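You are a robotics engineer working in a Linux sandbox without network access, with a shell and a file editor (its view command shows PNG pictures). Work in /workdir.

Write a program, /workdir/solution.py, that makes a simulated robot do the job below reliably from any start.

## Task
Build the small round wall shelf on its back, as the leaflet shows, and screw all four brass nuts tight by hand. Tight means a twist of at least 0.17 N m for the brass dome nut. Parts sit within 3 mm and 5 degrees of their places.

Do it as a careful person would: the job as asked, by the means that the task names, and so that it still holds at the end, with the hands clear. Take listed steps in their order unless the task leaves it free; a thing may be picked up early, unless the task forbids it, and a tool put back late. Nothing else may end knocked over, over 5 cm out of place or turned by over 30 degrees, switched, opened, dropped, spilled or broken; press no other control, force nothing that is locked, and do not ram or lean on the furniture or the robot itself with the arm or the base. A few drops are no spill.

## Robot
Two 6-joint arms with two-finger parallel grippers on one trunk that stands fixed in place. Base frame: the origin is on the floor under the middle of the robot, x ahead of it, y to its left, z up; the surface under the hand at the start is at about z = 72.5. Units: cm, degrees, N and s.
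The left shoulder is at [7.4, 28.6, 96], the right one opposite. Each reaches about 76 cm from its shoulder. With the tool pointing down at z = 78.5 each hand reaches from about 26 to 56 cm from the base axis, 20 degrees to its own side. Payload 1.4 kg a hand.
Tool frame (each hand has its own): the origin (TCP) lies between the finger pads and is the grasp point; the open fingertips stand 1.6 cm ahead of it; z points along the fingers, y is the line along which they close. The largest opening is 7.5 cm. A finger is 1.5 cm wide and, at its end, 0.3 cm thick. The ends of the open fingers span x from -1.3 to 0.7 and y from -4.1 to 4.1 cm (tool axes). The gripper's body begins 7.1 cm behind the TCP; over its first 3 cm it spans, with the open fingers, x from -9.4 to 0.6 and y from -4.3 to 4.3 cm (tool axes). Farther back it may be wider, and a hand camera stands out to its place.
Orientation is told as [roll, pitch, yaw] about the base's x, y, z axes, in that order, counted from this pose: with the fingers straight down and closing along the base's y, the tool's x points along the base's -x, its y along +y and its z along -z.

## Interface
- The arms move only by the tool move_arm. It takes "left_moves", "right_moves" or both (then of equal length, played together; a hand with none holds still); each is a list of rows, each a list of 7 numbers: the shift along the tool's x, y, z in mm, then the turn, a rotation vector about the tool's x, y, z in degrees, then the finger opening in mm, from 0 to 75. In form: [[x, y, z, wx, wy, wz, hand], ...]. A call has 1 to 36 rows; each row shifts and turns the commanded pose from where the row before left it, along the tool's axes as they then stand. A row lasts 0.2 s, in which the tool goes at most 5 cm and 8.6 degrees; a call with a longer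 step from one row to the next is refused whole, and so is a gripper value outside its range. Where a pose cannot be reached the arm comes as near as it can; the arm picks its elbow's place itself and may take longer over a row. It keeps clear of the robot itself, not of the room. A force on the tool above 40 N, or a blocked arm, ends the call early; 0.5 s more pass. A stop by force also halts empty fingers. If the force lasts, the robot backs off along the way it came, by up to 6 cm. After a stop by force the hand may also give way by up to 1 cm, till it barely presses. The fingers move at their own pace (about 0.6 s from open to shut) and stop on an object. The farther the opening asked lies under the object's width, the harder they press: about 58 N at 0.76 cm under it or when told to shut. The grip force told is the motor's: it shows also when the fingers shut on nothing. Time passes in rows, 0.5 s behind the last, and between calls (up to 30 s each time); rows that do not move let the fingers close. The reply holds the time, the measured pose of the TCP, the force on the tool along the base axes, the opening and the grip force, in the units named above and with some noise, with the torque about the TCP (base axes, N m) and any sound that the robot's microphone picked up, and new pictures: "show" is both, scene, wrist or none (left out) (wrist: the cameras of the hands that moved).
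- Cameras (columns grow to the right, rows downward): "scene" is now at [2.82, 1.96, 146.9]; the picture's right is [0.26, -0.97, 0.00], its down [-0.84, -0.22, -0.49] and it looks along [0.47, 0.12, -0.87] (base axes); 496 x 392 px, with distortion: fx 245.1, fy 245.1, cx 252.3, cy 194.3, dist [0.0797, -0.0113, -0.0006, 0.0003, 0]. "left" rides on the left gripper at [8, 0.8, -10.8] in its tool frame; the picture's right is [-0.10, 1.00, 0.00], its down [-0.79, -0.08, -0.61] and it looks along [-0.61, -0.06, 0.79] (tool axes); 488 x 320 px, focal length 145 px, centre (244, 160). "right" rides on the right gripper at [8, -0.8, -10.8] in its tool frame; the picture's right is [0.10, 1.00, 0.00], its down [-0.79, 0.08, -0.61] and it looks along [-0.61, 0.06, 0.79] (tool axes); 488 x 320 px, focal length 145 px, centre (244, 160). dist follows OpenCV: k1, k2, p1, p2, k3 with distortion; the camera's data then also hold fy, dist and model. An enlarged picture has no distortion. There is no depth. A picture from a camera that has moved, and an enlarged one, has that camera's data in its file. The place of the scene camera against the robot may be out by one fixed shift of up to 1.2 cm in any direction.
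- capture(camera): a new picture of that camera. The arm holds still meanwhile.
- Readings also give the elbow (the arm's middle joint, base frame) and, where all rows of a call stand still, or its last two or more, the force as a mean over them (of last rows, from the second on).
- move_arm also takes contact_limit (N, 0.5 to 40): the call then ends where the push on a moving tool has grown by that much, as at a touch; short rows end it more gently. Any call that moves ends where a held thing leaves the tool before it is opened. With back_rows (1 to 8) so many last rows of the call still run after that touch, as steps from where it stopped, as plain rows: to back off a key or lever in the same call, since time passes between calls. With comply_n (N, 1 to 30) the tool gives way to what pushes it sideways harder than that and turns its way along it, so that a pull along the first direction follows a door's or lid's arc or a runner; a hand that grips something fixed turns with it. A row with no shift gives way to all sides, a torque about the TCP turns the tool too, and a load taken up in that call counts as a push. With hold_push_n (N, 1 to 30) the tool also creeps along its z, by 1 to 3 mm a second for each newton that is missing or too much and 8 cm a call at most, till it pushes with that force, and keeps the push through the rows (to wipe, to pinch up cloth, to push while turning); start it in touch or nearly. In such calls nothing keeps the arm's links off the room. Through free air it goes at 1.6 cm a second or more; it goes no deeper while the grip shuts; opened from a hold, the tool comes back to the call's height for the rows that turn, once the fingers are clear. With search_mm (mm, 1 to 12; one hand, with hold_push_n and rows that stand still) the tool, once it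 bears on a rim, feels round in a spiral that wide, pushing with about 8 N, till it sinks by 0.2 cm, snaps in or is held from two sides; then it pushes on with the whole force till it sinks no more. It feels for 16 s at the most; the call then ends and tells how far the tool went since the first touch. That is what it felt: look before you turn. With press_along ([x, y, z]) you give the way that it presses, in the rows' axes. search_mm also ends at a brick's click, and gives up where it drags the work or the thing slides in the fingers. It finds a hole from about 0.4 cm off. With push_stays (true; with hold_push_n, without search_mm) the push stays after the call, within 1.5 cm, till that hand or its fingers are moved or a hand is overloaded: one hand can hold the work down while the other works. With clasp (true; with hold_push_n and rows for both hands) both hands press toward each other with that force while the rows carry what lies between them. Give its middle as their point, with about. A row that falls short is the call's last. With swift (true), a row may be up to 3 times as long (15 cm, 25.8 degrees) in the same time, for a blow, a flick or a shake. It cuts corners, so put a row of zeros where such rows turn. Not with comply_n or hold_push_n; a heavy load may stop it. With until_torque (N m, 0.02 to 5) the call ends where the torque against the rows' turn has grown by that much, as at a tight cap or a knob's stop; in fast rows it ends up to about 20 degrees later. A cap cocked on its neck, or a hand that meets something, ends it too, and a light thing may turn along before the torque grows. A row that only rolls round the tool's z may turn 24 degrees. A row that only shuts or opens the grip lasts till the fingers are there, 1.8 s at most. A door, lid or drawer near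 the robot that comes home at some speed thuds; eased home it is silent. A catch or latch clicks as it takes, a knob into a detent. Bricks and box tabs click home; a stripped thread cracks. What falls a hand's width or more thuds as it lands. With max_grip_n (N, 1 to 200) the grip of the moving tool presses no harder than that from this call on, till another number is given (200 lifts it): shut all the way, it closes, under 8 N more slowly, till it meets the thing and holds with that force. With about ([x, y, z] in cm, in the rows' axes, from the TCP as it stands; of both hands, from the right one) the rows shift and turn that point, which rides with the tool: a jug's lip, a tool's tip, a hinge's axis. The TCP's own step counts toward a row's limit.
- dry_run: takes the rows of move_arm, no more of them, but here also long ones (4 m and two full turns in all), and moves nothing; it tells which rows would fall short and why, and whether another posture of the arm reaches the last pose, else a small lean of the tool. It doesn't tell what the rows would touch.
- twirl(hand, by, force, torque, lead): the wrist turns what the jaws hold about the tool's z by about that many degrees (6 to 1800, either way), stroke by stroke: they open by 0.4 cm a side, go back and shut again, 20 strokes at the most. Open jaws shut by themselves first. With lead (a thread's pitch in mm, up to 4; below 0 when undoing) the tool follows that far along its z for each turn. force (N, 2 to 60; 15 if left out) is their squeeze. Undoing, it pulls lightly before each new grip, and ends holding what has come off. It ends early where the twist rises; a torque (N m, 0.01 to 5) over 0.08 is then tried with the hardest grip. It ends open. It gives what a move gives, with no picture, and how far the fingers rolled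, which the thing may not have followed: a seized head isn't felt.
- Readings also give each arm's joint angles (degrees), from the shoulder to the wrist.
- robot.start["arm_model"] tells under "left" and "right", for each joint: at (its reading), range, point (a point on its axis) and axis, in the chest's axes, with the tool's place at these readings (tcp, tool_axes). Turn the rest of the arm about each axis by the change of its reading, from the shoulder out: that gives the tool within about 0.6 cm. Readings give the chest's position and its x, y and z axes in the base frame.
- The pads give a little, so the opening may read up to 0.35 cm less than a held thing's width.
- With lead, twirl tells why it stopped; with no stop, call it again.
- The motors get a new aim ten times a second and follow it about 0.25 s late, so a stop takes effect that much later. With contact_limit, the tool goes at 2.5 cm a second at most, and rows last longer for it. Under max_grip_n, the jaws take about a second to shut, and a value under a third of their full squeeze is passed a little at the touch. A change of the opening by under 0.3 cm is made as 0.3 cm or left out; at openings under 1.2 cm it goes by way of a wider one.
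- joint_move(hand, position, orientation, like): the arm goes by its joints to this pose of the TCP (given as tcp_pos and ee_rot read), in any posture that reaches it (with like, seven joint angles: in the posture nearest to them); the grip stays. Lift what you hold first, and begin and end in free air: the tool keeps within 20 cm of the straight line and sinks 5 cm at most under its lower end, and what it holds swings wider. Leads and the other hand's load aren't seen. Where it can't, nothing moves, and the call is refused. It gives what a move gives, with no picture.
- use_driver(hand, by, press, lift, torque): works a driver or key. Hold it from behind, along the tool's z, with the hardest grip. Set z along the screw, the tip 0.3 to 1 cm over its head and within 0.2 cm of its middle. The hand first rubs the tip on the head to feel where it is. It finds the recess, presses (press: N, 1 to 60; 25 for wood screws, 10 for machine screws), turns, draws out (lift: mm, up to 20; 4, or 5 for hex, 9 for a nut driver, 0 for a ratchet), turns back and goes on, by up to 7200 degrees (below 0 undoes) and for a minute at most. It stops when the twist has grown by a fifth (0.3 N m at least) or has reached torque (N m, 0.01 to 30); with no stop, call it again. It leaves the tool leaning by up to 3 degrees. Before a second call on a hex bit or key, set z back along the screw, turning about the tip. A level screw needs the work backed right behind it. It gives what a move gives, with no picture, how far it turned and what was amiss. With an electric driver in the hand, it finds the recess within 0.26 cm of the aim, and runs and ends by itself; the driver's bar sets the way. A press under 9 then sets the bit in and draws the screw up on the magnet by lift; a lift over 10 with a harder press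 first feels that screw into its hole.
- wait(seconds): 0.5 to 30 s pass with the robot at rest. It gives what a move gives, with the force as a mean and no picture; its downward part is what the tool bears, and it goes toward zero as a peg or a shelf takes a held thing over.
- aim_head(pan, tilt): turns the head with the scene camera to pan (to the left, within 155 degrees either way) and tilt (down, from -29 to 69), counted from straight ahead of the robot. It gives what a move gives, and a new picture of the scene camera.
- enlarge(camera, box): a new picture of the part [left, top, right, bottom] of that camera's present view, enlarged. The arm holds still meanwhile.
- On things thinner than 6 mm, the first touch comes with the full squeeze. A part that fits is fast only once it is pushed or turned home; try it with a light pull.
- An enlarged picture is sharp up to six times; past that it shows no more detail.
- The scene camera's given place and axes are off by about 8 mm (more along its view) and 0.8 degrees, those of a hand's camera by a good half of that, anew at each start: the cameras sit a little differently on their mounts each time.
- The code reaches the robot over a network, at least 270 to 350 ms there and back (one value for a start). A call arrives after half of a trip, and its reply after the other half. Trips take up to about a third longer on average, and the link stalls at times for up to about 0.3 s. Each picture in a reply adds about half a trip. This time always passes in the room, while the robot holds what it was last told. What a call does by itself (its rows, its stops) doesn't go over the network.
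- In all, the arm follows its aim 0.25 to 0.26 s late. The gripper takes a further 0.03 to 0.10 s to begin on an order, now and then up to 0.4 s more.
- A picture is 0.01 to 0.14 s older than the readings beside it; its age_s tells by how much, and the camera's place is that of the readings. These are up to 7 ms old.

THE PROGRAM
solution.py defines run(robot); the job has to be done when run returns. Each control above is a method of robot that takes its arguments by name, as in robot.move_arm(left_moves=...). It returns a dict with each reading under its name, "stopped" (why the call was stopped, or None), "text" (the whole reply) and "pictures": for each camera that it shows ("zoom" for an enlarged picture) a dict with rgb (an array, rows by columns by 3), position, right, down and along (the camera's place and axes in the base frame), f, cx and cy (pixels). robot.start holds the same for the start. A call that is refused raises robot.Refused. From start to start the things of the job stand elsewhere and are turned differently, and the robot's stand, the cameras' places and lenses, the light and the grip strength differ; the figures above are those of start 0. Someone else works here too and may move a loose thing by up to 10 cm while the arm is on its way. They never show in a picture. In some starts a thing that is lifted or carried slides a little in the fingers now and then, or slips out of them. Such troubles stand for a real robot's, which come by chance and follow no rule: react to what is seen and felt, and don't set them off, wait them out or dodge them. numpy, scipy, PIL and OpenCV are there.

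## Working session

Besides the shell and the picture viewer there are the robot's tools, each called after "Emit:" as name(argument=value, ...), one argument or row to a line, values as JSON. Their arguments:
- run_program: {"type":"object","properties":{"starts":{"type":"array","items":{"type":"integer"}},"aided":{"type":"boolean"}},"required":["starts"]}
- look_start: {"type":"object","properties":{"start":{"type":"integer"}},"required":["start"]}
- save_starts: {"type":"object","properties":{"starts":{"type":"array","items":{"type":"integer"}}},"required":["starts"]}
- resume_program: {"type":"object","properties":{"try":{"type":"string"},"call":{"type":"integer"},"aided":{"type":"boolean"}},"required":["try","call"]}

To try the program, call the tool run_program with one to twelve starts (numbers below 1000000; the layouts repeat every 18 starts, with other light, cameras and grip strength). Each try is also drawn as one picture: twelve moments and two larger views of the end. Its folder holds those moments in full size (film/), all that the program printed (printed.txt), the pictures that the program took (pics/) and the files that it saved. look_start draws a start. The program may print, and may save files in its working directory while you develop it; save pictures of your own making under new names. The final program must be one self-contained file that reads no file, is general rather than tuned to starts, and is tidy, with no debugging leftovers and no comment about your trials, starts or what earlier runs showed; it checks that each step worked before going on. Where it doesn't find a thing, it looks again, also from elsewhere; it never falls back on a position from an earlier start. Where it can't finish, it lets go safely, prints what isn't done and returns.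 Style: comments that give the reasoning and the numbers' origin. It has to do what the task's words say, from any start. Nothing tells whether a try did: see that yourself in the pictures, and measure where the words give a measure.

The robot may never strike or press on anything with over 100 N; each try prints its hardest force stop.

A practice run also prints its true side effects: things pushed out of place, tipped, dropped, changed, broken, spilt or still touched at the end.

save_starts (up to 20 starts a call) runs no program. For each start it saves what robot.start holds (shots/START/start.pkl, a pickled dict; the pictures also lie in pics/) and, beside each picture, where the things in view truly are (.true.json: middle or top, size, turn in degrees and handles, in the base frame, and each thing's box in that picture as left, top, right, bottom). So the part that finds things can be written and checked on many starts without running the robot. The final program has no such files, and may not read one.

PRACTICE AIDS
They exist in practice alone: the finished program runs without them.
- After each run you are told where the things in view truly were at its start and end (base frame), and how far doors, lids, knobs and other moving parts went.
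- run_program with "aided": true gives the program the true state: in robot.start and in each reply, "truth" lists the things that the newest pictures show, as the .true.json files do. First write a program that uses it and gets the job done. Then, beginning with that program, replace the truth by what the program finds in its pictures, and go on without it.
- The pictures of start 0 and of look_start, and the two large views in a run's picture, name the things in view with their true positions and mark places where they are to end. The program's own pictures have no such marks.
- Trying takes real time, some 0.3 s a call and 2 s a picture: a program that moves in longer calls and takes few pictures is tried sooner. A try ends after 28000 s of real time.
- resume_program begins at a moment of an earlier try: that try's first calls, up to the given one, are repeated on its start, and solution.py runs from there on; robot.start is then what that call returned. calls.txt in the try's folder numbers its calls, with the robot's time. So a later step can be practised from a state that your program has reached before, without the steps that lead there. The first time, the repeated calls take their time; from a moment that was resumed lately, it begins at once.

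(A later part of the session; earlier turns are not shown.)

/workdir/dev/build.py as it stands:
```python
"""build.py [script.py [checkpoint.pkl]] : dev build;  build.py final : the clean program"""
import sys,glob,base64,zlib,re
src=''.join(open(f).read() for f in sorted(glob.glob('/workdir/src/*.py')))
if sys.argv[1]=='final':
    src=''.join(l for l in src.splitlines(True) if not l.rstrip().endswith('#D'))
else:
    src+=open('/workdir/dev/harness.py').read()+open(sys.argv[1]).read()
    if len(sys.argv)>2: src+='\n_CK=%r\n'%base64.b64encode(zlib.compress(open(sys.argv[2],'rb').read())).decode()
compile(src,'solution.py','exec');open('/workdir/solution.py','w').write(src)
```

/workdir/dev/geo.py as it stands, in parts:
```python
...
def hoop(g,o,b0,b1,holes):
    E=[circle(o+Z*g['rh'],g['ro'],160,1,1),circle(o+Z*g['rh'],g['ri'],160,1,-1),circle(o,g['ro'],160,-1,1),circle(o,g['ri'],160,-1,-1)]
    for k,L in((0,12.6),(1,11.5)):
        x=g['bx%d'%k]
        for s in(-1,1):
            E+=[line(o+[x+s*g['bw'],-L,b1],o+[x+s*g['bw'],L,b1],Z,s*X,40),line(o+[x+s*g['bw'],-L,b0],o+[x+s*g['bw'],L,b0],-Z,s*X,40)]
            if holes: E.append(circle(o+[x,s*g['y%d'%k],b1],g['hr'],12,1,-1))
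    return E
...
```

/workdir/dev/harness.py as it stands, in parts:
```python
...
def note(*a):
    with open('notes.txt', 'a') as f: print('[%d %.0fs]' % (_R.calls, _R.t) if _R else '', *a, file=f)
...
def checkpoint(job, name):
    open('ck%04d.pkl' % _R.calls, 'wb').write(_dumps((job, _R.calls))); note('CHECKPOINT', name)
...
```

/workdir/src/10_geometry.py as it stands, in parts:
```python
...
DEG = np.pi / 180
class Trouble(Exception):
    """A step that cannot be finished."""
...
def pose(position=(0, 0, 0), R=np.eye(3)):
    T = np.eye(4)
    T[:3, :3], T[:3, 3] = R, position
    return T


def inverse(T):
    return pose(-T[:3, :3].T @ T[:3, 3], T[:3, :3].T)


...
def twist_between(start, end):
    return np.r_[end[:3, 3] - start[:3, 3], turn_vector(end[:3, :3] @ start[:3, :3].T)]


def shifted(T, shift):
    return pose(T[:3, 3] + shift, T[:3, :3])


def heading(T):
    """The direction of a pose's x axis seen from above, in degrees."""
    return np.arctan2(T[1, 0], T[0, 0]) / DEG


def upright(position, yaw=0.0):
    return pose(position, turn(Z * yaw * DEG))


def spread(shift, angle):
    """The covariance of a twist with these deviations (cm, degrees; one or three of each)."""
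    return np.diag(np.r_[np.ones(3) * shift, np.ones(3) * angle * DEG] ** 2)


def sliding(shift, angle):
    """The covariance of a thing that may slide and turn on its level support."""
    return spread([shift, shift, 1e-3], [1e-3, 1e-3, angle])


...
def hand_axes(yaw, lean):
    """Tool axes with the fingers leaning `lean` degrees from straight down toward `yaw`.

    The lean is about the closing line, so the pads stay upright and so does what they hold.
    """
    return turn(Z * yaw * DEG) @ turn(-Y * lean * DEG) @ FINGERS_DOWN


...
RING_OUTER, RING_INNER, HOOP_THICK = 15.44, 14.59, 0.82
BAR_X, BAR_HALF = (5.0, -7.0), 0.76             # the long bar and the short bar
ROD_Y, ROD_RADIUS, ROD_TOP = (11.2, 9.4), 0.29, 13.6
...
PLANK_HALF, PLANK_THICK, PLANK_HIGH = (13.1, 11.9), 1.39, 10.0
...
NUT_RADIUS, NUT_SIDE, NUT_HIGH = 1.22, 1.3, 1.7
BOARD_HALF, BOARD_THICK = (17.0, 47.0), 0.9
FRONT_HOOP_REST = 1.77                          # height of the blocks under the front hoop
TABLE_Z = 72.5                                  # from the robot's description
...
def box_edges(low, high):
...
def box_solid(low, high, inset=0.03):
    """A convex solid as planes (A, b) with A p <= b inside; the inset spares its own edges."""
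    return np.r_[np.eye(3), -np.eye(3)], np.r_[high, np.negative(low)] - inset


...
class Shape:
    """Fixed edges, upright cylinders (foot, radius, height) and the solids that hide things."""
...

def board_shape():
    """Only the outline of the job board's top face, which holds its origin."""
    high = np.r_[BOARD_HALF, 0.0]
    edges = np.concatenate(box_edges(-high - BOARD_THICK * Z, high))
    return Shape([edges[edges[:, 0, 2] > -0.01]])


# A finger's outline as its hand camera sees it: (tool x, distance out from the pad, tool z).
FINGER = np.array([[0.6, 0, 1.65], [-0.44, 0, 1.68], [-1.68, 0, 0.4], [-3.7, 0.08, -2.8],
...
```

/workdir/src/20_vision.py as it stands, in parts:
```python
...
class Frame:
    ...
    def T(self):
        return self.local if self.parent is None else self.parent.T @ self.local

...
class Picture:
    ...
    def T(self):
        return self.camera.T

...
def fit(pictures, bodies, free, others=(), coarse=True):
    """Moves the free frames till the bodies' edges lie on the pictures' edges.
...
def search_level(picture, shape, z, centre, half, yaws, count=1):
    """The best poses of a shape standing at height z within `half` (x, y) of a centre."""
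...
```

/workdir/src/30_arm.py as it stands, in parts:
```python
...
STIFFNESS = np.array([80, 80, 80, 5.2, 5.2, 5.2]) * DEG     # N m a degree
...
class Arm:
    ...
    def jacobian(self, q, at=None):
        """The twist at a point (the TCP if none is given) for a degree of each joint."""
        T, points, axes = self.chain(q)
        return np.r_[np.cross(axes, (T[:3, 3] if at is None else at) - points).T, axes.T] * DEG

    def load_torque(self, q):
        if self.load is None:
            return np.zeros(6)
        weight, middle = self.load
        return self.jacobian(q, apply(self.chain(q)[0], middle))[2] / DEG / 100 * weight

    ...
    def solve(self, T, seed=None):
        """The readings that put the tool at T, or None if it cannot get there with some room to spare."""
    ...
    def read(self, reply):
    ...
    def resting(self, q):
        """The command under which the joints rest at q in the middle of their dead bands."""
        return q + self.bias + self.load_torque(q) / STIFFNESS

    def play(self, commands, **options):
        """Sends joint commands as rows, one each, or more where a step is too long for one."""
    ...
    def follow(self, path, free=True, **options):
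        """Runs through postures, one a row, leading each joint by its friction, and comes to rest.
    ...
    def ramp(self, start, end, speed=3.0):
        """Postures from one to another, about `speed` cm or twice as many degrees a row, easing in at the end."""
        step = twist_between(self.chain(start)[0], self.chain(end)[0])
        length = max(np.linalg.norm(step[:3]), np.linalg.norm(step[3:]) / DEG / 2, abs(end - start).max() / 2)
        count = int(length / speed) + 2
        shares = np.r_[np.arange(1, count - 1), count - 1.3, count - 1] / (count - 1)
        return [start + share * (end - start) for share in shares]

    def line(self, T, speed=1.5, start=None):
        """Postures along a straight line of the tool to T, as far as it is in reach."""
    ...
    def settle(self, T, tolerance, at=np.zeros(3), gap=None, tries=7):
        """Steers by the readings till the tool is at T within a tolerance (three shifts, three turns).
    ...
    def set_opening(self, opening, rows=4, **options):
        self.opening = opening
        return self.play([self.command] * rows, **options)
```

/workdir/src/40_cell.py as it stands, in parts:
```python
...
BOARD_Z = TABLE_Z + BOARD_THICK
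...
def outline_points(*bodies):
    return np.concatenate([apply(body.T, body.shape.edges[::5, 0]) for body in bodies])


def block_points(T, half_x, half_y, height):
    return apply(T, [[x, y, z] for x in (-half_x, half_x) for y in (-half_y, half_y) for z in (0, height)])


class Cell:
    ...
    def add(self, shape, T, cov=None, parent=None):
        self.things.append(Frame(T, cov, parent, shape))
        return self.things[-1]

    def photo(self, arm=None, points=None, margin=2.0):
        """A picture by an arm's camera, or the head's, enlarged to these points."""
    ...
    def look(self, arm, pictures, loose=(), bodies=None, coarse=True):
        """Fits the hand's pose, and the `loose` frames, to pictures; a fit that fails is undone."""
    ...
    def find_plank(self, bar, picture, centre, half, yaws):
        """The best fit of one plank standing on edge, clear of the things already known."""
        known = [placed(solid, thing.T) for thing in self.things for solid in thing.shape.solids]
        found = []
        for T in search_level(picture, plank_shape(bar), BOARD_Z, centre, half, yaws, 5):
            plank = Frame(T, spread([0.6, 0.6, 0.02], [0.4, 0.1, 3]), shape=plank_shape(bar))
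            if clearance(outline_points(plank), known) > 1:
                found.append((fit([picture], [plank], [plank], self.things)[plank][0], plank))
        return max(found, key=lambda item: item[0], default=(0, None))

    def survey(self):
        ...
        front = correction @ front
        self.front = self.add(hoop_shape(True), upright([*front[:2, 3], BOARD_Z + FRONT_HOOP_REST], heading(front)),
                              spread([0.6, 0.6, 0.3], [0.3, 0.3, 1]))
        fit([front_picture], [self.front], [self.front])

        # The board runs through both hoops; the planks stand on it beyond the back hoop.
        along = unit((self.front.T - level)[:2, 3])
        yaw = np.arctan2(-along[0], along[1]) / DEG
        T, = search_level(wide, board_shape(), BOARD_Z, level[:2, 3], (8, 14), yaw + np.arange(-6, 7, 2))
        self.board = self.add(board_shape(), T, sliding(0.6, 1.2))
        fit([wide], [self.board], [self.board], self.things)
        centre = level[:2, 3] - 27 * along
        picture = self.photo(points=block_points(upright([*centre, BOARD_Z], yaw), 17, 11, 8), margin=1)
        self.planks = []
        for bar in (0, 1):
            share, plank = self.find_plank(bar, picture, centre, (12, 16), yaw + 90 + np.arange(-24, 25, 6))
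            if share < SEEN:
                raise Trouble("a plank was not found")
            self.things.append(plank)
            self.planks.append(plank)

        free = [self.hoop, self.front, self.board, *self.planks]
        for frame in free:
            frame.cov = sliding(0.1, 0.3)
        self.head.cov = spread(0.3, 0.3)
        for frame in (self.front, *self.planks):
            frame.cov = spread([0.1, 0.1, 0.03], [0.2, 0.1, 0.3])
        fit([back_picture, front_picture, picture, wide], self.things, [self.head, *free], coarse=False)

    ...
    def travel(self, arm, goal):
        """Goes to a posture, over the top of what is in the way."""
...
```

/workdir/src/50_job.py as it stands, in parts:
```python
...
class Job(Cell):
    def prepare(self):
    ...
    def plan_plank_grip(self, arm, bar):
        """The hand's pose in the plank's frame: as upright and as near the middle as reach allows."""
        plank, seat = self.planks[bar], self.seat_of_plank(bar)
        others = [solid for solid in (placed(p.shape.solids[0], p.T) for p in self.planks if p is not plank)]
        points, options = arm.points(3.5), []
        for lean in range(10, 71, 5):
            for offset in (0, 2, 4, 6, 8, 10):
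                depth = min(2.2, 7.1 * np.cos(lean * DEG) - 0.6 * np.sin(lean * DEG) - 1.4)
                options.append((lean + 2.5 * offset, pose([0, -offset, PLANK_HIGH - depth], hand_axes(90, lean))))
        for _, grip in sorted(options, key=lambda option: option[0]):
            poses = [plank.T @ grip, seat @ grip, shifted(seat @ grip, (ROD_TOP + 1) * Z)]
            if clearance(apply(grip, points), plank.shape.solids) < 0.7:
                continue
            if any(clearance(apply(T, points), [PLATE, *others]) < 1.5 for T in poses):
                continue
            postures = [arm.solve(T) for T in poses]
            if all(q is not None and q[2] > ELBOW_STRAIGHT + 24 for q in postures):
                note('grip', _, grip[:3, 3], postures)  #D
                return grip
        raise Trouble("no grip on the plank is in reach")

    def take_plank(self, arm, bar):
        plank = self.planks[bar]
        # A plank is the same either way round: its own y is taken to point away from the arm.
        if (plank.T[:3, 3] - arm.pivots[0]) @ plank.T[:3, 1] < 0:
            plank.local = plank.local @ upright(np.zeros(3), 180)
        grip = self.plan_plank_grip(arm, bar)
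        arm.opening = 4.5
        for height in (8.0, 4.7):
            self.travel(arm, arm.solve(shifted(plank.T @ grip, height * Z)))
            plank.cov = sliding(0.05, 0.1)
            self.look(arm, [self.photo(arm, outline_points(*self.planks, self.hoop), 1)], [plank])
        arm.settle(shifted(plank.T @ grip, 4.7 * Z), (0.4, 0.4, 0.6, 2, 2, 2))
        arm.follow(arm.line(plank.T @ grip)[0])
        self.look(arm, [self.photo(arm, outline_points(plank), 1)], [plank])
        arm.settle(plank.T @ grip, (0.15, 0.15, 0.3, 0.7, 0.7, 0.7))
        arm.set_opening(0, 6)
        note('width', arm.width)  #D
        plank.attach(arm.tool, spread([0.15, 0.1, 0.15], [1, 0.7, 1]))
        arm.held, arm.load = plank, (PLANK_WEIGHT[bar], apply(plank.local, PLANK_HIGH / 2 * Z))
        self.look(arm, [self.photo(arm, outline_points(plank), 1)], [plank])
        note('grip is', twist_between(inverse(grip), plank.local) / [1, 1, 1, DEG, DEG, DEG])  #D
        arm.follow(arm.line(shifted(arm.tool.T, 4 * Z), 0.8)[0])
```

View /workdir/dev/m.png

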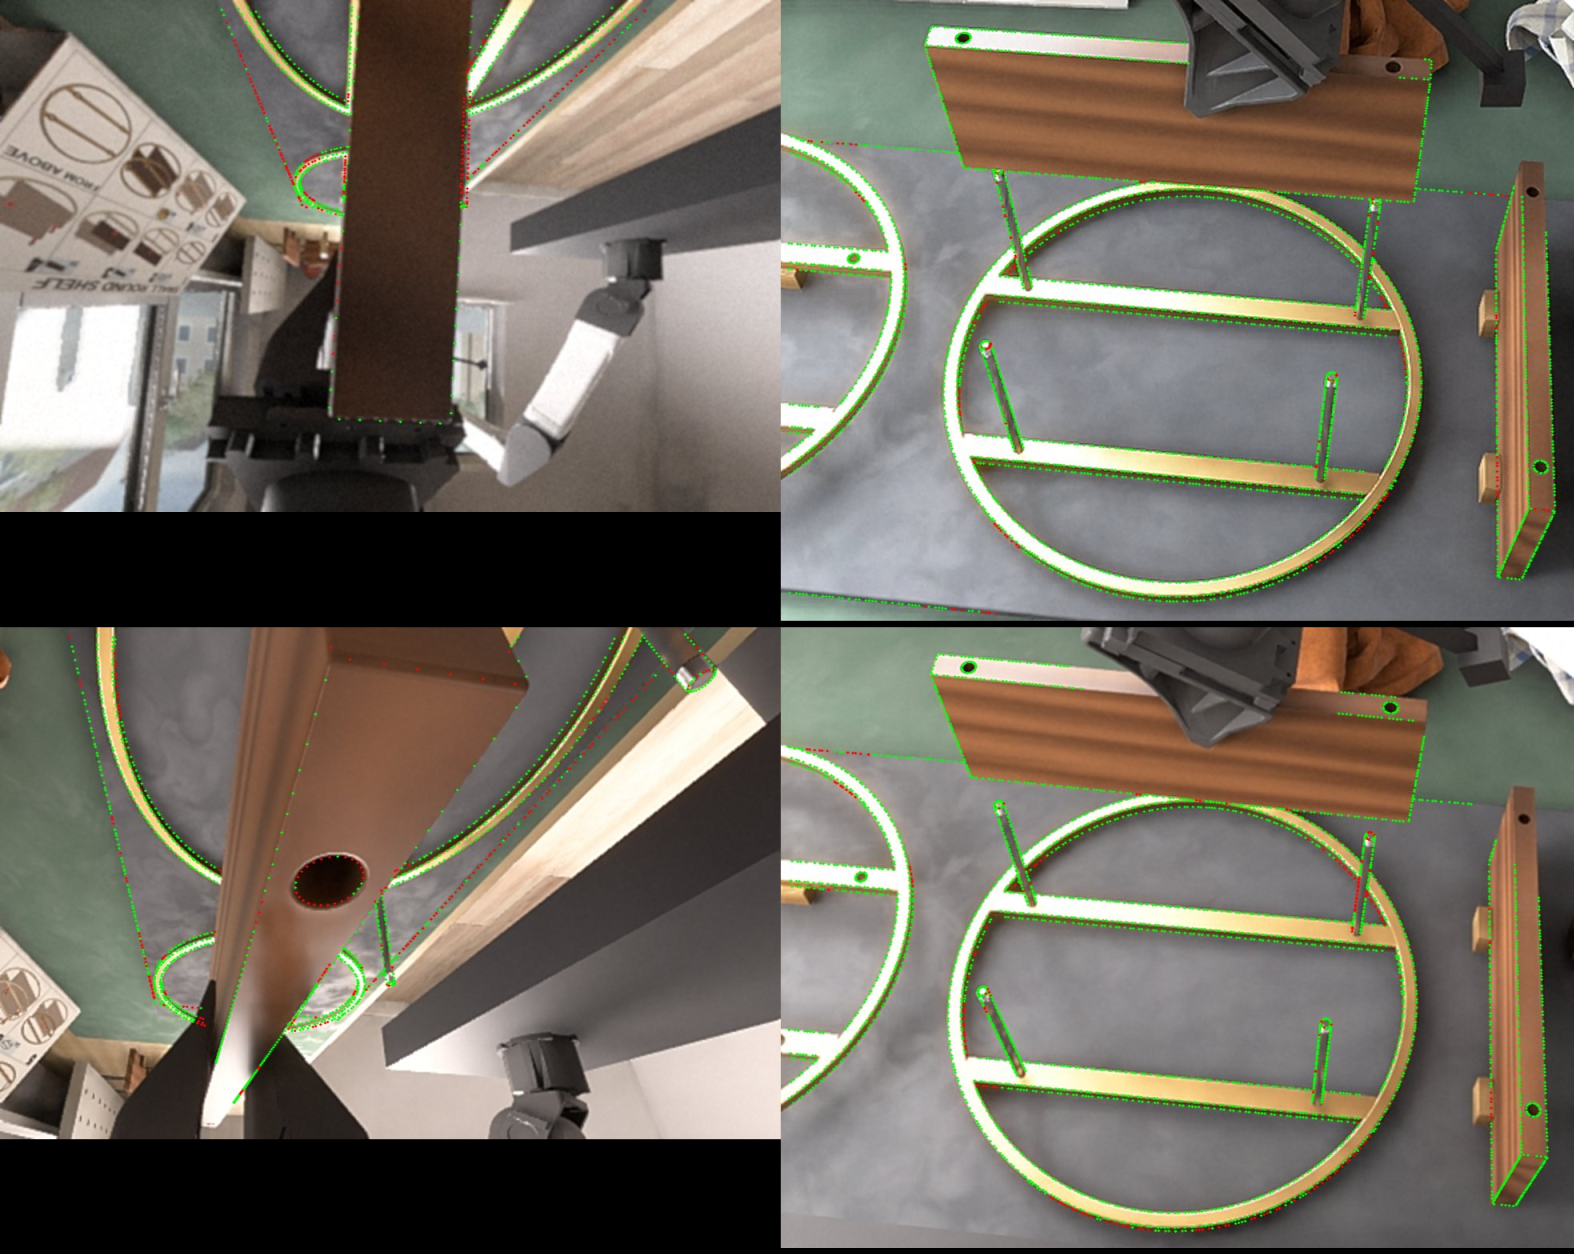

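```bash
cd /workdir; python3 - <<'E'
s=open('src/10_geometry.py').read()
a=s.index('def board_shape');b=s.index("# A finger's outline")
s=s[:a]+'''def board_shape():
    """The job board; its origin is the middle of its top face."""
    high = np.r_[BOARD_HALF, 0.0]
    return Shape(box_edges(-high - BOARD_THICK * Z, high), [box_solid(-high - BOARD_THICK * Z, high)])


'''+s[b:]
s=s.replace("BOARD_HALF, BOARD_THICK = (17.0, 47.0), 0.9","BOARD_HALF, BOARD_THICK = (17.0, 47.0), 0.9\nBOARD_OFFSET = 4.0                              # from the back hoop's middle to the board's, toward the front hoop")
open('src/10_geometry.py','w').write(s)
s=open('src/40_cell.py').read()
a=s.index('        T, = search_level(wide, board_shape()');b=s.index("        self.planks = []")
s=s[:a]+'''        centre = level[:2, 3] - 27 * along
        picture = self.photo(points=block_points(upright([*centre, BOARD_Z], yaw), 17, 13, 8), margin=1)
        pictures = [back_picture, front_picture, picture]
        self.board = self.add(board_shape(), upright([*(level[:2, 3] + BOARD_OFFSET * along), BOARD_Z], yaw), sliding(0.3, 0.3))
'''+s[b:]
s=s.replace("fit([back_picture, front_picture, picture, wide], self.things, [self.head, *free], coarse=False)","fit(pictures, self.things, [self.head, *free], coarse=False)")
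s=s.replace("for solid in thing.shape.solids]\n        found","for solid in thing.shape.solids\n                 if thing is not self.board]\n        found")
open('src/40_cell.py','w').write(s)
s=open('src/50_job.py').read()
s=s.replace("ELBOW_STRAIGHT + 24","ELBOW_STRAIGHT + 28").replace("(ROD_TOP + 1) * Z","(ROD_TOP + 0.7) * Z")
s=s.replace('''        grip = self.plan_plank_grip(arm, bar)
        arm.opening = 4.5
        for height in (8.0, 4.7):
''','''        arm.opening = 4.5
        grip = pose([0, -2, PLANK_HIGH], hand_axes(90, 25))
        for height in (9.0, 4.7):
            if height < 9:
                grip = self.plan_plank_grip(arm, bar)
''')
s+='''
    def watch(self, arm, part, coarse=False):
        """Where the held part is against the hoop, from the hand's camera and the head's."""
        part.cov = part.cov + spread([0.03, 0.01, 0.03], [0.1, 0.2, 0.1])
        self.hoop.cov = self.hoop.cov + sliding(0.02, 0.05)
        points = outline_points(part, self.hoop)
        pictures = [self.photo(arm, points, 1), self.photo(None, points, 1)]
        return self.look(arm, pictures, [part, self.hoop], coarse=coarse)

    def put_on_rods(self, arm, part, seat, tolerance):
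        def entry():
            return self.hoop.T @ shifted(seat, (ROD_TOP - seat[2, 3]) * Z) @ inverse(part.local)

        self.travel(arm, arm.solve(shifted(entry(), 1.5 * Z)))
        part.cov = spread([0.1, 0.05, 0.1], [0.5, 0.7, 0.5])
        self.watch(arm, part, True)
        for attempt in range(3):
            for _ in range(6):
                arm.settle(entry(), tolerance, part.local[:3, 3], gap=0.6)
                self.watch(arm, part)
                if arm.settle(entry(), tolerance, part.local[:3, 3], gap=0.6, tries=0) < 1.3:
                    break
            checkpoint(self, 'aligned')  #D
            drop = part.T[2, 3] - BOARD_Z - ROD_TOP + 1.0
            step = -drop / arm.jacobian(arm.q, part.T[:3, 3])[2, 1] * np.eye(6)[1]
            start = arm.q
            arm.follow([start + step * k / 5 for k in range(1, 6)], free=False)
            note('dip', step, arm.q - start, 'height', part.T[2, 3] - BOARD_Z - ROD_TOP)  #D
            self.watch(arm, part)
            note('rel', twist_between(entry() @ part.local, part.T) / [1, 1, 1, DEG, DEG, DEG])  #D
            if part.T[2, 3] - BOARD_Z - ROD_TOP < -0.4:
                break
            arm.follow(arm.ramp(arm.q, start))
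            self.watch(arm, part)
        else:
            raise Trouble("it does not go on")
        checkpoint(self, 'entered')  #D
        for share in (0.3, 0.65, 1.0):
            goal = shifted(entry(), -share * (ROD_TOP - seat[2, 3]) * Z)
            arm.follow(arm.line(goal, 0.6)[0], free=False)
            self.hoop.cov = self.hoop.cov + sliding(0.2, 0.5)
            self.watch(arm, part, True)
            note('rel', twist_between(self.hoop.T @ seat, part.T) / [1, 1, 1, DEG, DEG, DEG], 'hoop', self.hoop.T[:3, 3], heading(self.hoop.T))  #D
'''
open('src/50_job.py','w').write(s)
E
cat > dev/s1.py <<'E'
def dev_run(robot, j):
    j = Job(robot); j.prepare(); checkpoint(j, 'survey')
    a = j.right; p = j.planks[0]
    j.take_plank(a, 0); note('bias', a.bias); checkpoint(j, 'lifted')
    j.put_on_rods(a, p, pose([BAR_X[0], 0, HOOP_THICK]), (0.035, 0.035, 0.25, 0.8, 0.8, 0.18))
    a.load = None; a.follow([a.q], free=False); a.set_opening(4.5)
E
python3 dev/build.py dev/s1.py
```

```text
(no output)
```

Emit:
run_program(
  starts=[0,4,14,11],
)

```text
start 0: the program ran to its end; ended at 145 s after 98 calls; force stops 0; side effects: hoop long is still touched; picture: runs/013_start0/film.png
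truly, at the start (base frame, cm): front hoop middle [45.5, 43.0, 75.6], turned -90.0 degrees; long drilled plank middle [45.5, -18.5, 78.4], turned 180.0 degrees; short drilled plank middle [45.5, -12.0, 78.4], turned 180.0 degrees; white spacer middle [32.6, -21.6, 73.9], turned 126.0 degrees; white spacer middle [55.9, -26.4, 73.9], turned 21.0 degrees; white spacer middle [61.1, -24.9, 73.9], turned -155.0 degrees; white spacer middle [46.6, -22.1, 73.9], turned 16.0 degrees; brass dome nut middle [37.8, -23.6, 74.2], turned 25.0 degrees; brass dome nut middle [42.0, -30.5, 74.2], turned 90.0 degrees; brass dome nut middle [49.0, -30.5, 74.2], turned 90.0 degrees; brass dome nut middle [56.0, -30.5, 74.2], turned 90.0 degrees; back hoop middle [45.5, 9.0, 80.2], turned -90.0 degrees; hoop shelf job board middle [45.5, 13.0, 74.0], turned -90.0 degrees
truly, at the end (base frame, cm): front hoop middle [45.5, 43.0, 75.6], turned -90.0 degrees; long drilled plank middle [50.6, 9.1, 92.1], turned -90.0 degrees; short drilled plank middle [45.5, -12.0, 78.4], turned -180.0 degrees; white spacer middle [32.6, -21.6, 73.9], turned 126.0 degrees; white spacer middle [55.9, -26.4, 73.9], turned 21.0 degrees; white spacer middle [61.1, -24.9, 73.9], turned -155.0 degrees; white spacer middle [46.6, -22.1, 73.9], turned 16.0 degrees; brass dome nut middle [37.8, -23.6, 74.2], turned 25.0 degrees; brass dome nut middle [42.0, -30.5, 74.2], turned 90.0 degrees; brass dome nut middle [49.0, -30.5, 74.2], turned 90.0 degrees; brass dome nut middle [56.0, -30.5, 74.2], turned 90.0 degrees; back hoop middle [45.5, 9.0, 80.2], turned -90.0 degrees; hoop shelf job board middle [45.5, 13.0, 74.0], turned -90.0 degrees; orange t-shirt middle [76.8, 2.4, 75.7], its own corners (two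 of the hem, then the upper outer ends) [[68.9, 2.0, 72.6], [76.1, 2.8, 72.6], [81.7, -7.4, 72.6], [71.3, 10.1, 72.6]], the middle of its top edge [85.2, 0.2, 73.0], 21% lying open; checked duster middle [76.5, -22.7, 74.6], its own corners [[74.1, -24.3, 72.6], [79.2, -14.0, 72.6], [79.1, -18.6, 76.9], [67.9, -33.7, 72.6]], 21% lying open
Traceback (most recent call last):
  File "solution.py", line 1219, in run
    try: dev_run(_R, job)
         ~~~~~~~^^^^^^^^^
  File "solution.py", line 1225, in dev_run
    j.put_on_rods(a, p, pose([BAR_X[0], 0, HOOP_THICK]), (0.035, 0.035, 0.25, 0.8, 0.8, 0.18))
    ~~~~~~~~~~~~~^^^^^^^^^^^^^^^^^^^^^^^^^^^^^^^^^^^^^^^^^^^^^^^^^^^^^^^^^^^^^^^^^^^^^^^^^^^^^
  File "solution.py", line 1137, in put_on_rods
    raise Trouble("it does not go on")
<run_path>.Trouble: it does not go on

start 4: the program ran to its end; ended at 101 s after 65 calls; force stops 0; side effects: none; picture: runs/013_start4/film.png
truly, at the start (base frame, cm): front hoop middle [35.5, 43.0, 75.6], turned -90.0 degrees; long drilled plank middle [35.5, -18.5, 78.4], turned 180.0 degrees; short drilled plank middle [35.5, -12.0, 78.4], turned 180.0 degrees; white spacer middle [28.9, -24.6, 73.9], turned 67.0 degrees; white spacer middle [25.2, -23.3, 73.9], turned 180.0 degrees; white spacer middle [36.0, -25.3, 73.9], turned 101.0 degrees; white spacer middle [35.1, -21.6, 73.9], turned -82.0 degrees; brass dome nut middle [21.0, -25.2, 74.2], turned -130.0 degrees; brass dome nut middle [27.8, -31.3, 74.2], turned 164.0 degrees; brass dome nut middle [39.0, -30.5, 74.2], turned 90.0 degrees; brass dome nut middle [46.0, -30.5, 74.2], turned 90.0 degrees; back hoop middle [35.5, 9.0, 80.2], turned -90.0 degrees; hoop shelf job board middle [35.5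, 13.0, 74.0], turned -90.0 degrees
truly, at the end (base frame, cm): front hoop middle [35.5, 43.0, 75.6], turned -90.0 degrees; long drilled plank middle [40.5, 9.1, 79.3], turned -90.0 degrees; short drilled plank middle [35.5, -12.0, 78.4], turned -180.0 degrees; white spacer middle [28.9, -24.6, 73.9], turned 67.0 degrees; white spacer middle [25.2, -23.3, 73.9], turned 180.0 degrees; white spacer middle [35.1, -21.6, 73.9], turned -82.0 degrees; brass dome nut middle [21.0, -25.2, 74.2], turned -130.0 degrees; brass dome nut middle [27.8, -31.3, 74.2], turned 165.0 degrees; brass dome nut middle [39.0, -30.5, 74.2], turned 90.0 degrees; brass dome nut middle [46.0, -30.5, 74.2], turned 90.0 degrees; back hoop middle [35.5, 9.0, 80.2], turned -90.0 degrees; hoop shelf job board middle [35.5, 13.0, 74.0], turned -90.0 degrees; orange t-shirt middle [66.8, 2.4, 75.7], its own corners (two of the hem, then the upper outer ends) [[58.9, 2.0, 72.6], [66.1, 2.8, 72.6], [71.7, -7.4, 72.6], [61.3, 10.1, 72.6]], the middle of its top edge [75.2, 0.2, 73.0], 21% lying open; checked duster middle [66.5, -22.7, 74.6], its own corners [[64.1, -24.3, 72.6], [69.2, -14.0, 72.6], [69.1, -18.6, 76.9], [57.9, -33.7, 72.6]], 21% lying open

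start 14: the program ran to its end; ended at 107 s after 66 calls; force stops 0; side effects: none; picture: runs/013_start14/film.png
truly, at the start (base frame, cm): front hoop middle [45.5, 33.0, 75.6], turned -90.0 degrees; long drilled plank middle [45.5, -28.5, 78.4], turned 180.0 degrees; short drilled plank middle [45.5, -22.0, 78.4], turned 180.0 degrees; white spacer middle [44.6, -32.7, 73.9], turned -61.0 degrees; white spacer middle [51.6, -35.8, 73.9], turned -64.0 degrees; brass dome nut middle [34.0, -41.0, 74.2], turned 133.0 degrees; brass dome nut middle [42.0, -40.5, 74.2], turned 90.0 degrees; brass dome nut middle [49.0, -40.5, 74.2], turned 90.0 degrees; brass dome nut middle [56.0, -40.5, 74.2], turned 90.0 degrees; back hoop middle [45.5, -1.0, 80.2], turned -90.0 degrees; hoop shelf job board middle [45.5, 3.0, 74.0], turned -90.0 degrees
truly, at the end (base frame, cm): front hoop middle [45.5, 33.0, 75.6], turned -90.0 degrees; long drilled plank middle [50.4, -1.0, 79.3], turned -90.0 degrees; short drilled plank middle [45.5, -22.0, 78.4], turned -180.0 degrees; white spacer middle [44.6, -32.7, 73.9], turned -61.0 degrees; brass dome nut middle [34.0, -41.0, 74.2], turned 133.0 degrees; back hoop middle [45.5, -1.0, 80.2], turned -90.0 degrees; hoop shelf job board middle [45.5, 3.0, 74.0], turned -90.0 degrees; orange t-shirt middle [76.8, -7.6, 75.7], its own corners (two of the hem, then the upper outer ends) [[68.9, -8.0, 72.6], [76.1, -7.2, 72.6], [81.7, -17.4, 72.6], [71.3, 0.1, 72.6]], the middle of its top edge [85.2, -9.8, 73.0], 21% lying open

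start 11: the program ran to its end; ended at 104 s after 68 calls; force stops 0; side effects: none; picture: runs/013_start11/film.png
truly, at the start (base frame, cm): front hoop middle [35.5, 33.0, 75.6], turned -90.0 degrees; long drilled plank middle [35.5, -28.5, 78.4], turned 180.0 degrees; short drilled plank middle [35.5, -22.0, 78.4], turned 180.0 degrees; white spacer middle [20.2, -32.1, 73.9], turned 100.0 degrees; white spacer middle [41.0, -31.5, 73.9], turned 1.0 degrees; white spacer middle [36.4, -32.8, 73.9], turned -104.0 degrees; brass dome nut middle [27.5, -37.4, 74.2], turned -79.0 degrees; brass dome nut middle [32.0, -40.5, 74.2], turned 90.0 degrees; brass dome nut middle [38.1, -40.6, 74.2], turned -123.0 degrees; brass dome nut middle [42.8, -39.5, 74.2], turned -176.0 degrees; back hoop middle [35.5, -1.0, 80.2], turned -90.0 degrees; hoop shelf job board middle [35.5, 3.0, 74.0], turned -90.0 degrees; orange t-shirt middle [66.8, -7.6, 75.7], its own corners (two of the hem, then the upper outer ends) [[58.9, -8.0, 72.6], [66.1, -7.2, 72.6], [71.7, -17.4, 72.6], [61.3, 0.1, 72.6]], the middle of its top edge [75.2, -9.8, 73.0], 21% lying open
truly, at the end (base frame, cm): front hoop middle [35.5, 33.0, 75.6], turned -90.0 degrees; long drilled plank middle [40.5, -0.9, 79.3], turned -90.0 degrees; short drilled plank middle [35.5, -22.0, 78.4], turned -180.0 degrees; white spacer middle [20.2, -32.1, 73.9], turned 100.0 degrees; back hoop middle [35.5, -1.0, 80.2], turned -90.0 degrees; hoop shelf job board middle [35.5, 3.0, 74.0], turned -90.0 degrees; orange t-shirt middle [66.8, -7.6, 75.7], its own corners (two of the hem, then the upper outer ends) [[58.9, -8.0, 72.6], [66.1, -7.2, 72.6], [71.7, -17.4, 72.6], [61.3, 0.1,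 72.6]], the middle of its top edge [75.2, -9.8, 73.0], 21% lying open; dragonfly plaque middle [47.5, 80.0, 76.9], turned -94.0 degrees; checked duster middle [66.5, -32.7, 74.6], its own corners [[64.1, -34.3, 72.6], [69.2, -24.0, 72.6], [69.1, -28.6, 76.9], [57.9, -43.7, 72.6]], 21% lying open
```

```bash
cd /workdir; sed -n '/CHECKPOINT lifted/,$p' runs/013_start0/notes.txt | sed 's/ 0\.[0-9]*\/[0-9]*//g' | cut -c1-170 | head -75; for s in 4 14 11; do echo == $s; grep -E 'dip|rel|grip|aligned' runs/013_start$s/notes.txt | cut -c1-200; done
```

```text
[27 49s] CHECKPOINT lifted
[27 49s] travel right [ 32.34  48.79  47.27  48.    50.39 -45.88] room 2.3 21
[30 56s] fit0030_022 0.4s | [-0.32 -0.22 -0.5  -0.85  0.3   0.03] [-0.09 -0.03  0.06  0.25  0.16 -0.08] [-0.    0.    0.   -0.   -0.   -0.02]
[30 56s]    settle [ 0.24  0.33  0.    1.65 -0.41  0.58]
[31 60s]       step [-0.41  0.    0.76 -1.52 -1.49 -0.19] got [-0.28 -0.06  0.18 -1.51 -1.71 -0.52]
[31 60s]    settle [-0.06 -0.24 -0.47 -0.03 -0.   -0.4 ]
[32 61s]       step [ 0.    0.    0.68 -0.07  0.49  0.16] got [ 0.03  0.04  0.06 -0.35  0.08  0.15]
[32 61s]    settle [-0.16 -0.32 -0.45 -0.12  0.15 -0.29]
[33 63s]       step [ 0.    0.    0.5   0.38  0.47 -0.  ] got [ 0.09 -0.04  0.48  0.    0.22 -0.02]
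[33 63s]    settle [-0.02 -0.24 -0.16  0.11  0.14 -0.27]
[34 64s]       step [ 0.    0.    0.    0.43  0.48 -0.03] got [-0.01  0.05 -0.23  0.04  0.39 -0.01]
[34 64s]    settle [-0.19 -0.17 -0.19  0.32  0.41 -0.06]
[35 66s]       step [0.   0.   0.16 0.44 0.09 0.01] got [ 0.01 -0.02  0.3  -0.    0.11 -0.01]
[35 66s]    settle [-0.13 -0.09 -0.01  0.45  0.39 -0.01]
[36 67s]       step [0.   0.   0.   0.33 0.01 0.02] got [-0.02 -0.08 -0.29  0.29 -0.08 -0.01]
[36 67s]    settle [-0.1  -0.08 -0.23  0.46  0.24 -0.04]
[37 68s]       step [0.   0.   0.   0.28 0.04 0.03] got [-0.01  0.07 -0.18  0.05 -0.   -0.01]
[37 68s]    settle [-0.15 -0.09 -0.26  0.45  0.27 -0.04]
[39 68s] fit0039_023 0.2s | [ 0.07 -0.1   0.   -0.03  0.02 -0.16] [-0.01 -0.    0.01  0.06  0.06 -0.05] [ 0.    0.01  0.    0.   -0.    0.01]
[39 68s]    settle [-0.22  0.   -0.26  0.54  0.33  0.15]
[39 68s]    settle [-0.22  0.   -0.26  0.54  0.33  0.15]
[40 71s]       step [ 0.    0.    0.5  -0.07 -0.3   0.06] got [ 0.02  0.03  0.59 -0.33 -0.42  0.01]
[40 71s]    settle [-0.03 -0.09  0.02  0.24  0.13 -0.09]
[41 73s]       step [0.   0.   0.   0.19 0.15 0.01] got [ 0.02 -0.08  0.12  0.2   0.12 -0.02]
[41 73s]    settle [ 0.06 -0.01  0.07  0.42  0.03 -0.07]
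[42 74s]       step [ 0.    0.    0.   -0.08  0.1   0.02] got [ 0.    0.06 -0.23 -0.29  0.1   0.03]
[42 74s]    settle [-0.14 -0.1  -0.05  0.32  0.34 -0.01]
[43 76s]       step [ 0.    0.    0.    0.38  0.02 -0.01] got [-0.01 -0.05  0.08  0.29 -0.02 -0.02]
[43 76s]    settle [-0.01 -0.01 -0.    0.45  0.12 -0.01]
[45 76s] fit0045_024 0.2s | [ 0.03 -0.01  0.03  0.02 -0.02 -0.05] [-0.01 -0.    0.01  0.04  0.04 -0.05] [ 0.    0.    0.    0.   -0.    0.01]
[45 76s]    settle [-0.04 -0.01 -0.04  0.48  0.17  0.05]
[45 76s] CHECKPOINT aligned
[46 80s] dip [0.   1.67 0.   0.   0.   0.  ] [-0.    1.18 -0.66 -0.09 -0.22  0.01] height -0.05638268375272126
[48 80s] fit0048_025 0.2s | [ 0.03 -0.03  0.01  0.01 -0.02 -0.05] [ 0.01  0.   -0.01 -0.01  0.1  -0.04] [ 0.    0.01  0.   -0.   -0.    0.01]
[48 80s] rel [ 0.23  0.15 -0.04 -0.29 -0.28  0.04]
[51 84s] fit0051_026 0.2s | [ 0.   -0.03 -0.08 -0.07  0.09 -0.04] [ 0.01  0.    0.   -0.01  0.03 -0.02] [-0.  0.  0. -0. -0. -0.]
[51 84s]    settle [-0.19 -0.13  0.62  0.34  0.33 -0.03]
[52 87s]       step [-0.19  0.   -1.24  1.33 -0.44  0.14] got [-0.06 -0.09 -2.    0.61 -0.67 -0.01]
[52 87s]    settle [-0.38 -0.5  -0.7  -0.2   0.17 -0.36]
[53 89s]       step [-0.13  0.    0.88  0.67  0.24  0.11] got [-0.27 -0.06  0.2   1.65  0.39  0.27]
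[53 89s]    settle [ 0.07  0.24 -0.28  0.77 -1.03  0.29]
[54 90s]       step [ 0.13  0.    0.83 -1.05 -0.14 -0.16] got [ 0.24 -0.04  1.08 -1.29 -0.13 -0.37]
[54 90s]    settle [ 0.04 -0.09  0.1   0.35 -0.26 -0.27]
[55 92s]       step [0.   0.   0.   0.04 0.28 0.15] got [ 0.07  0.06 -0.28  0.06  0.3   0.09]
[55 92s]    settle [-0.05 -0.1   0.03  0.51 -0.1  -0.12]
[56 93s]       step [-0.19  0.    0.02  0.13 -0.31  0.16] got [-0.2   0.01 -0.02 -0.03 -0.5   0.11]
[56 93s]    settle [-0.04 -0.09 -0.05  0.18 -0.45 -0.12]
[57 95s]       step [0.   0.   0.   0.2  0.15 0.02] got [ 0.05 -0.01 -0.03  0.27  0.01 -0.01]
[57 95s]    settle [ 0.08 -0.06 -0.03  0.29 -0.61 -0.16]
[58 96s]       step [ 0.    0.    0.   -0.01  0.25 -0.  ] got [ 0.11  0.01 -0.07  0.03  0.24  0.01]
[58 96s]    settle [ 0.08 -0.1  -0.02  0.44 -0.47 -0.15]
[60 96s] fit0060_027 0.2s | [ 0.06  0.01  0.15  0.07 -0.21 -0.06] [-0.05 -0.01  0.    0.1  -0.08 -0.04] [ 0.   -0.01  0.    0.   -0.    0.01]
[60 96s]    settle [-0.   -0.15 -0.21  0.39 -0.34 -0.03]
[60 96s]    settle [-0.   -0.15 -0.21  0.39 -0.34 -0.03]
[61 99s]       step [-0.18  0.    0.45 -0.12 -0.18 -0.09] got [-0.14  0.02  0.24 -0.47 -0.11 -0.18]
[61 99s]    settle [-0.2  -0.14 -0.15  0.16 -0.01 -0.07]
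[62 100s]       step [0.   0.   0.   0.51 0.04 0.05] got [ 0.03 -0.01 -0.03  0.07  0.05  0.11]
[62 100s]    settle [-0.16 -0.14 -0.15  0.22 -0.11 -0.01]
[63 102s]       step [ 0.    0.    0.    0.48  0.06 -0.07] got [ 0.06  0.04 -0.07  0.41  0.24 -0.04]
[63 102s]    settle [-0.06 -0.03 -0.04  0.53 -0.21  0.04]
[64 104s]       step [ 0.    0.    0.    0.15 -0.03 -0.06] got [-0.01 -0.05  0.1   0.23 -0.04 -0.2 ]
[64 104s]    settle [ 0.04  0.04  0.02  0.62 -0.27 -0.09]
[65 105s]       step [ 0.    0.    0.   -0.17 -0.    0.14] got [ 0.05 -0.06  0.08 -0.42 -0.    0.22]
[65 105s]    settle [-0.03 -0.09 -0.07  0.45 -0.17 -0.01]
[66 106s]       step [-0.17  0.    0.21 -0.02 -0.3   0.01] got [-0.13  0.01  0.73 -0.69 -0.47 -0.11]
[66 106s]    settle [-0.05 -0.14  0.2  -0.   -0.11 -0.21]
[67 108s]       step [ 0.    0.   -0.53  0.69  0.27  0.07] got [-0.03  0.05 -0.94  0.78 -0.01  0.03]
[67 108s]    settle [-0.03 -0.12 -0.19  0.14 -0.39 -0.18]
[69 108s] fit0069_028 0.2s | [-0.07  0.01 -0.1  -0.06  0.18  0.05] [ 0.02 -0.    0.    0.01 -0.06 -0.06] [-0.    0.    0.    0.   -0.   -0.01]
[69 108s]    settle [ 0.05 -0.12 -0.08  0.08 -0.42 -0.26]
[69 108s]    settle [ 0.05 -0.12 -0.08  0.08 -0.42 -0.26]
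[70 111s]       step [0.   0.   0.   0.11 0.36 0.06] got [ 0.07 -0.04  0.03  0.01  0.29  0.01]
[70 111s]    settle [ 0.03 -0.1  -0.05  0.27 -0.28 -0.18]
[71 112s]       step [0.   0.   0.   0.11 0.25 0.03] got [ 0.01  0.06 -0.14  0.18  0.24  0.03]
[71 112s]    settle [-0.   -0.03 -0.01  0.47 -0.24 -0.04]
== 4
[19 32s] grip 35.0 [0.  0.  7.8] [array([ 24.16,  10.9 , 140.33,   1.89, 103.32,  20.49]), array([ 42.23,  51.27,  73.22,  35.54,  64.9 , -41.88]), array([ 42.17,  49.44,  43.61,  66.94,  64.88, -41.9
[28 46s] grip is [-0.17  0.11 -0.02 -0.57 -0.67  0.26]
[51 79s] CHECKPOINT aligned
[52 83s] dip [0.   1.66 0.   0.   0.   0.  ] [ 0.08  1.99  0.02 -0.35  0.05 -0.01] height -1.3024354123375073
[54 83s] rel [-0.07 -0.03 -1.29 -0.89  0.49 -0.  ]
[57 87s] rel [-0.04  0.04  8.33 -0.41  0.36  0.05] hoop [35.87  9.3  73.4 ] 0.2973310511544396
[60 92s] rel [-0.07 -0.02  4.06 -0.25  0.2  -0.08] hoop [35.85  9.3  73.4 ] 0.34562181386013907
[63 96s] rel [ 0.06  0.06  0.05 -0.08  0.05 -0.02] hoop [35.83  9.33 73.4 ] 0.3804937265300223
== 14
[19 31s] grip 50.0 [ 0.  -2.   7.8] [array([  2.8 ,  16.73, 140.19, -18.53,  90.98,  -1.8 ]), array([ 22.95,  52.38,  73.42,  37.38,  49.23, -63.33]), array([ 22.96,  48.5 ,  47.44,  67.23,  49.23, -6
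[30 49s] grip is [-0.29  0.02 -0.04 -0.1  -0.39 -0.33]
[52 84s] CHECKPOINT aligned
[53 88s] dip [0.  1.7 0.  0.  0.  0. ] [ 0.02  1.7  -0.43  0.16 -0.03 -0.02] height -0.8494288273281452
[55 88s] rel [-0.06  0.   -0.84  0.01  0.34  0.03]
[58 92s] rel [ 0.09  0.07  9.69  0.28 -0.23  0.03] hoop [44.66 -1.37 73.4 ] -0.3922684009624697
[61 97s] rel [-0.12  0.02  3.96  0.06  0.4   0.04] hoop [44.65 -1.37 73.4 ] -0.35817310500739075
[64 101s] rel [-0.11  0.03  0.08 -0.02  0.58 -0.05] hoop [44.62 -1.37 73.4 ] -0.3272778380467591
== 11
[19 30s] grip 10.0 [0.  0.  7.8] [array([  2.59,  16.67, 125.27,  26.74,  89.79,   2.93]), array([ 40.72,  46.99,  73.36,  51.69,  81.51, -48.38]), array([ 40.68,  46.21,  41.81,  84.06,  81.51, -48.4
[25 39s] grip is [-0.19  0.07 -0.02 -0.54 -0.41  0.22]
[54 81s] CHECKPOINT aligned
[55 85s] dip [0.   2.24 0.   0.   0.   0.  ] [ 0.07  1.72  0.02 -0.08  0.09 -0.09] height -0.5593259016704248
[57 85s] rel [-0.02 -0.07 -0.51 -0.93  0.86  0.02]
[60 89s] rel [-0.01 -0.07  8.7  -0.31  0.12 -0.07] hoop [35.68  0.56 73.4 ] -0.6067020137977388
[63 94s] rel [ 0.12  0.07  5.01  0.23 -0.46 -0.06] hoop [35.69  0.56 73.4 ] -0.5976626466744905
[66 99s] rel [ 0.13  0.06  0.47  0.16 -0.25 -0.07] hoop [35.68  0.56 73.4 ] -0.6011810549933183
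```

```bash
cd /workdir; cat > dev/s2.py <<'E'
def dev_run(robot, j):
    a = j.right; p = j.planks[0]; E = np.eye(6)
    note('bias', a.bias, 'load', a.load_torque(a.q) / STIFFNESS, 'floor', a.floor.ravel())
    a.follow(a.ramp(a.q, a.q - 2.5 * E[1]), free=False)
    base = a.resting(a.q)
    def go(name, cs):
        q = a.q; a.play(cs); note(name, 'dq', a.q - q, 'e', a.command - a.q - a.load_torque(a.q) / STIFFNESS)
    for k in range(3): go('idle', [base])
    for s in (1, 1, -1, -1): go('j4 %+d' % s, [base + s * 2.2 * E[3], base])
    for s in (1, -1): go('j5 %+d' % s, [base + s * 2 * E[4], base])
    for jn, n, st in ((2, 6, .4), (1, 7, .5), (3, 5, .35)):
        for sg in (1, -1):
            b = a.resting(a.q) if jn != 1 or sg < 0 else a.resting(a.q)
            if jn == 1: sg = -sg
            o = []
            for k in range(1, n + 1):
                q = a.q; a.play([b + sg * k * st * E[jn]]); o.append('%.2f/%.2f' % ((a.q - q)[jn], (a.command - a.q - a.load_torque(a.q) / STIFFNESS)[jn]))
            note('j%d' % (jn + 1), sg, *o)
E
python3 dev/build.py dev/s2.py runs/013_start0/ck0045.pkl
```

```text
(no output)
```

Emit:
resume_program(
  try="013_start0",
  call=45,
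)

```text
start 0: the program ran to its end; ended at 131 s after 46 calls; force stops 0; side effects: hoop long is still touched; picture: runs/014_start0/film.png
truly, at the start (base frame, cm): front hoop middle [45.5, 43.0, 75.6], turned -90.0 degrees; long drilled plank middle [45.5, -18.5, 78.4], turned 180.0 degrees; short drilled plank middle [45.5, -12.0, 78.4], turned 180.0 degrees; white spacer middle [32.6, -21.6, 73.9], turned 126.0 degrees; white spacer middle [55.9, -26.4, 73.9], turned 21.0 degrees; white spacer middle [61.1, -24.9, 73.9], turned -155.0 degrees; white spacer middle [46.6, -22.1, 73.9], turned 16.0 degrees; brass dome nut middle [37.8, -23.6, 74.2], turned 25.0 degrees; brass dome nut middle [42.0, -30.5, 74.2], turned 90.0 degrees; brass dome nut middle [49.0, -30.5, 74.2], turned 90.0 degrees; brass dome nut middle [56.0, -30.5, 74.2], turned 90.0 degrees; back hoop middle [45.5, 9.0, 80.2], turned -90.0 degrees; hoop shelf job board middle [45.5, 13.0, 74.0], turned -90.0 degrees
truly, at the end (base frame, cm): front hoop middle [45.5, 43.0, 75.6], turned -90.0 degrees; long drilled plank middle [52.2, 10.4, 97.0], turned -89.0 degrees; short drilled plank middle [45.5, -12.0, 78.4], turned -180.0 degrees; white spacer middle [32.6, -21.6, 73.9], turned 126.0 degrees; white spacer middle [55.9, -26.4, 73.9], turned 21.0 degrees; white spacer middle [61.1, -24.9, 73.9], turned -155.0 degrees; white spacer middle [46.6, -22.1, 73.9], turned 16.0 degrees; brass dome nut middle [37.8, -23.6, 74.2], turned 25.0 degrees; brass dome nut middle [42.0, -30.5, 74.2], turned 90.0 degrees; brass dome nut middle [49.0, -30.5, 74.2], turned 90.0 degrees; brass dome nut middle [56.0, -30.5, 74.2], turned 90.0 degrees; back hoop middle [45.5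, 9.0, 80.2], turned -90.0 degrees; hoop shelf job board middle [45.5, 13.0, 74.0], turned -90.0 degrees; orange t-shirt middle [76.8, 2.4, 75.7], its own corners (two of the hem, then the upper outer ends) [[68.9, 2.0, 72.6], [76.1, 2.8, 72.6], [81.7, -7.4, 72.6], [71.3, 10.1, 72.6]], the middle of its top edge [85.2, 0.2, 73.0], 21% lying open
```

```bash
cd /workdir; cat runs/014*/notes.txt
```

```text
[45 77s] bias [ 0.1  -0.11 -0.74  0.96  0.09 -0.18] load [ 0.   -0.86 -0.56 -2.83 -1.87 -0.09] floor [0.9  2.9  1.85 0.5  0.92 1.2  0.9  2.9  2.13 2.67 2.37 1.36]
[47 80s] idle dq [-0.02  0.01 -0.04 -0.09  0.02  0.01] e [ 0.12 -0.12 -0.7   1.07  0.06 -0.18]
[48 82s] idle dq [ 0.02  0.   -0.07  0.05 -0.02 -0.01] e [ 0.09 -0.12 -0.63  1.02  0.09 -0.17]
[49 83s] idle dq [ 0.01 -0.01 -0.01 -0.    0.    0.01] e [ 0.09 -0.11 -0.62  1.03  0.09 -0.17]
[50 84s] j4 +1 dq [-0.02  0.07 -0.14  0.01 -0.02 -0.01] e [ 0.11 -0.18 -0.48  1.02  0.11 -0.16]
[51 85s] j4 +1 dq [-0.01 -0.    0.    0.01 -0.   -0.  ] e [ 0.11 -0.17 -0.48  1.01  0.11 -0.16]
[52 86s] j4 -1 dq [ 0.01 -0.01 -0.   -0.19  0.04  0.01] e [ 0.1  -0.16 -0.48  1.22  0.07 -0.16]
[53 88s] j4 -1 dq [-0.03  0.06 -0.16 -0.21 -0.02 -0.  ] e [ 0.13 -0.22 -0.31  1.45  0.08 -0.15]
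[54 89s] j5 +1 dq [ 0.03 -0.14  0.29 -0.09  0.04 -0.02] e [ 0.09 -0.08 -0.61  1.54  0.05 -0.14]
[55 90s] j5 -1 dq [-0.05 -0.01  0.   -0.   -0.68  0.01] e [ 0.14 -0.07 -0.61  1.52  0.76 -0.15]
[61 97s] j3 1 -0.20/-0.14 -0.01/0.26 0.01/0.65 1.00/0.04 -0.03/0.47 0.29/0.58
[67 104s] j3 -1 -0.29/-0.85 -1.29/0.04 0.10/-0.46 -0.19/-0.67 -0.15/-0.92 -0.38/-0.94
[74 112s] j2 -1 0.02/-0.63 -0.09/-1.04 0.02/-1.56 -0.04/-2.02 -0.12/-2.40 -0.32/-2.58 -0.63/-2.46
[81 119s] j2 1 -0.52/0.90 0.04/1.36 0.64/1.22 0.07/1.65 0.18/1.98 0.75/1.73 0.41/1.82
[86 125s] j4 1 0.04/1.27 0.11/1.52 -0.09/1.95 0.13/2.17 -0.02/2.54
[91 130s] j4 -1 -0.08/0.69 -0.13/0.48 -0.61/0.80 -0.56/1.05 -0.03/0.73
```

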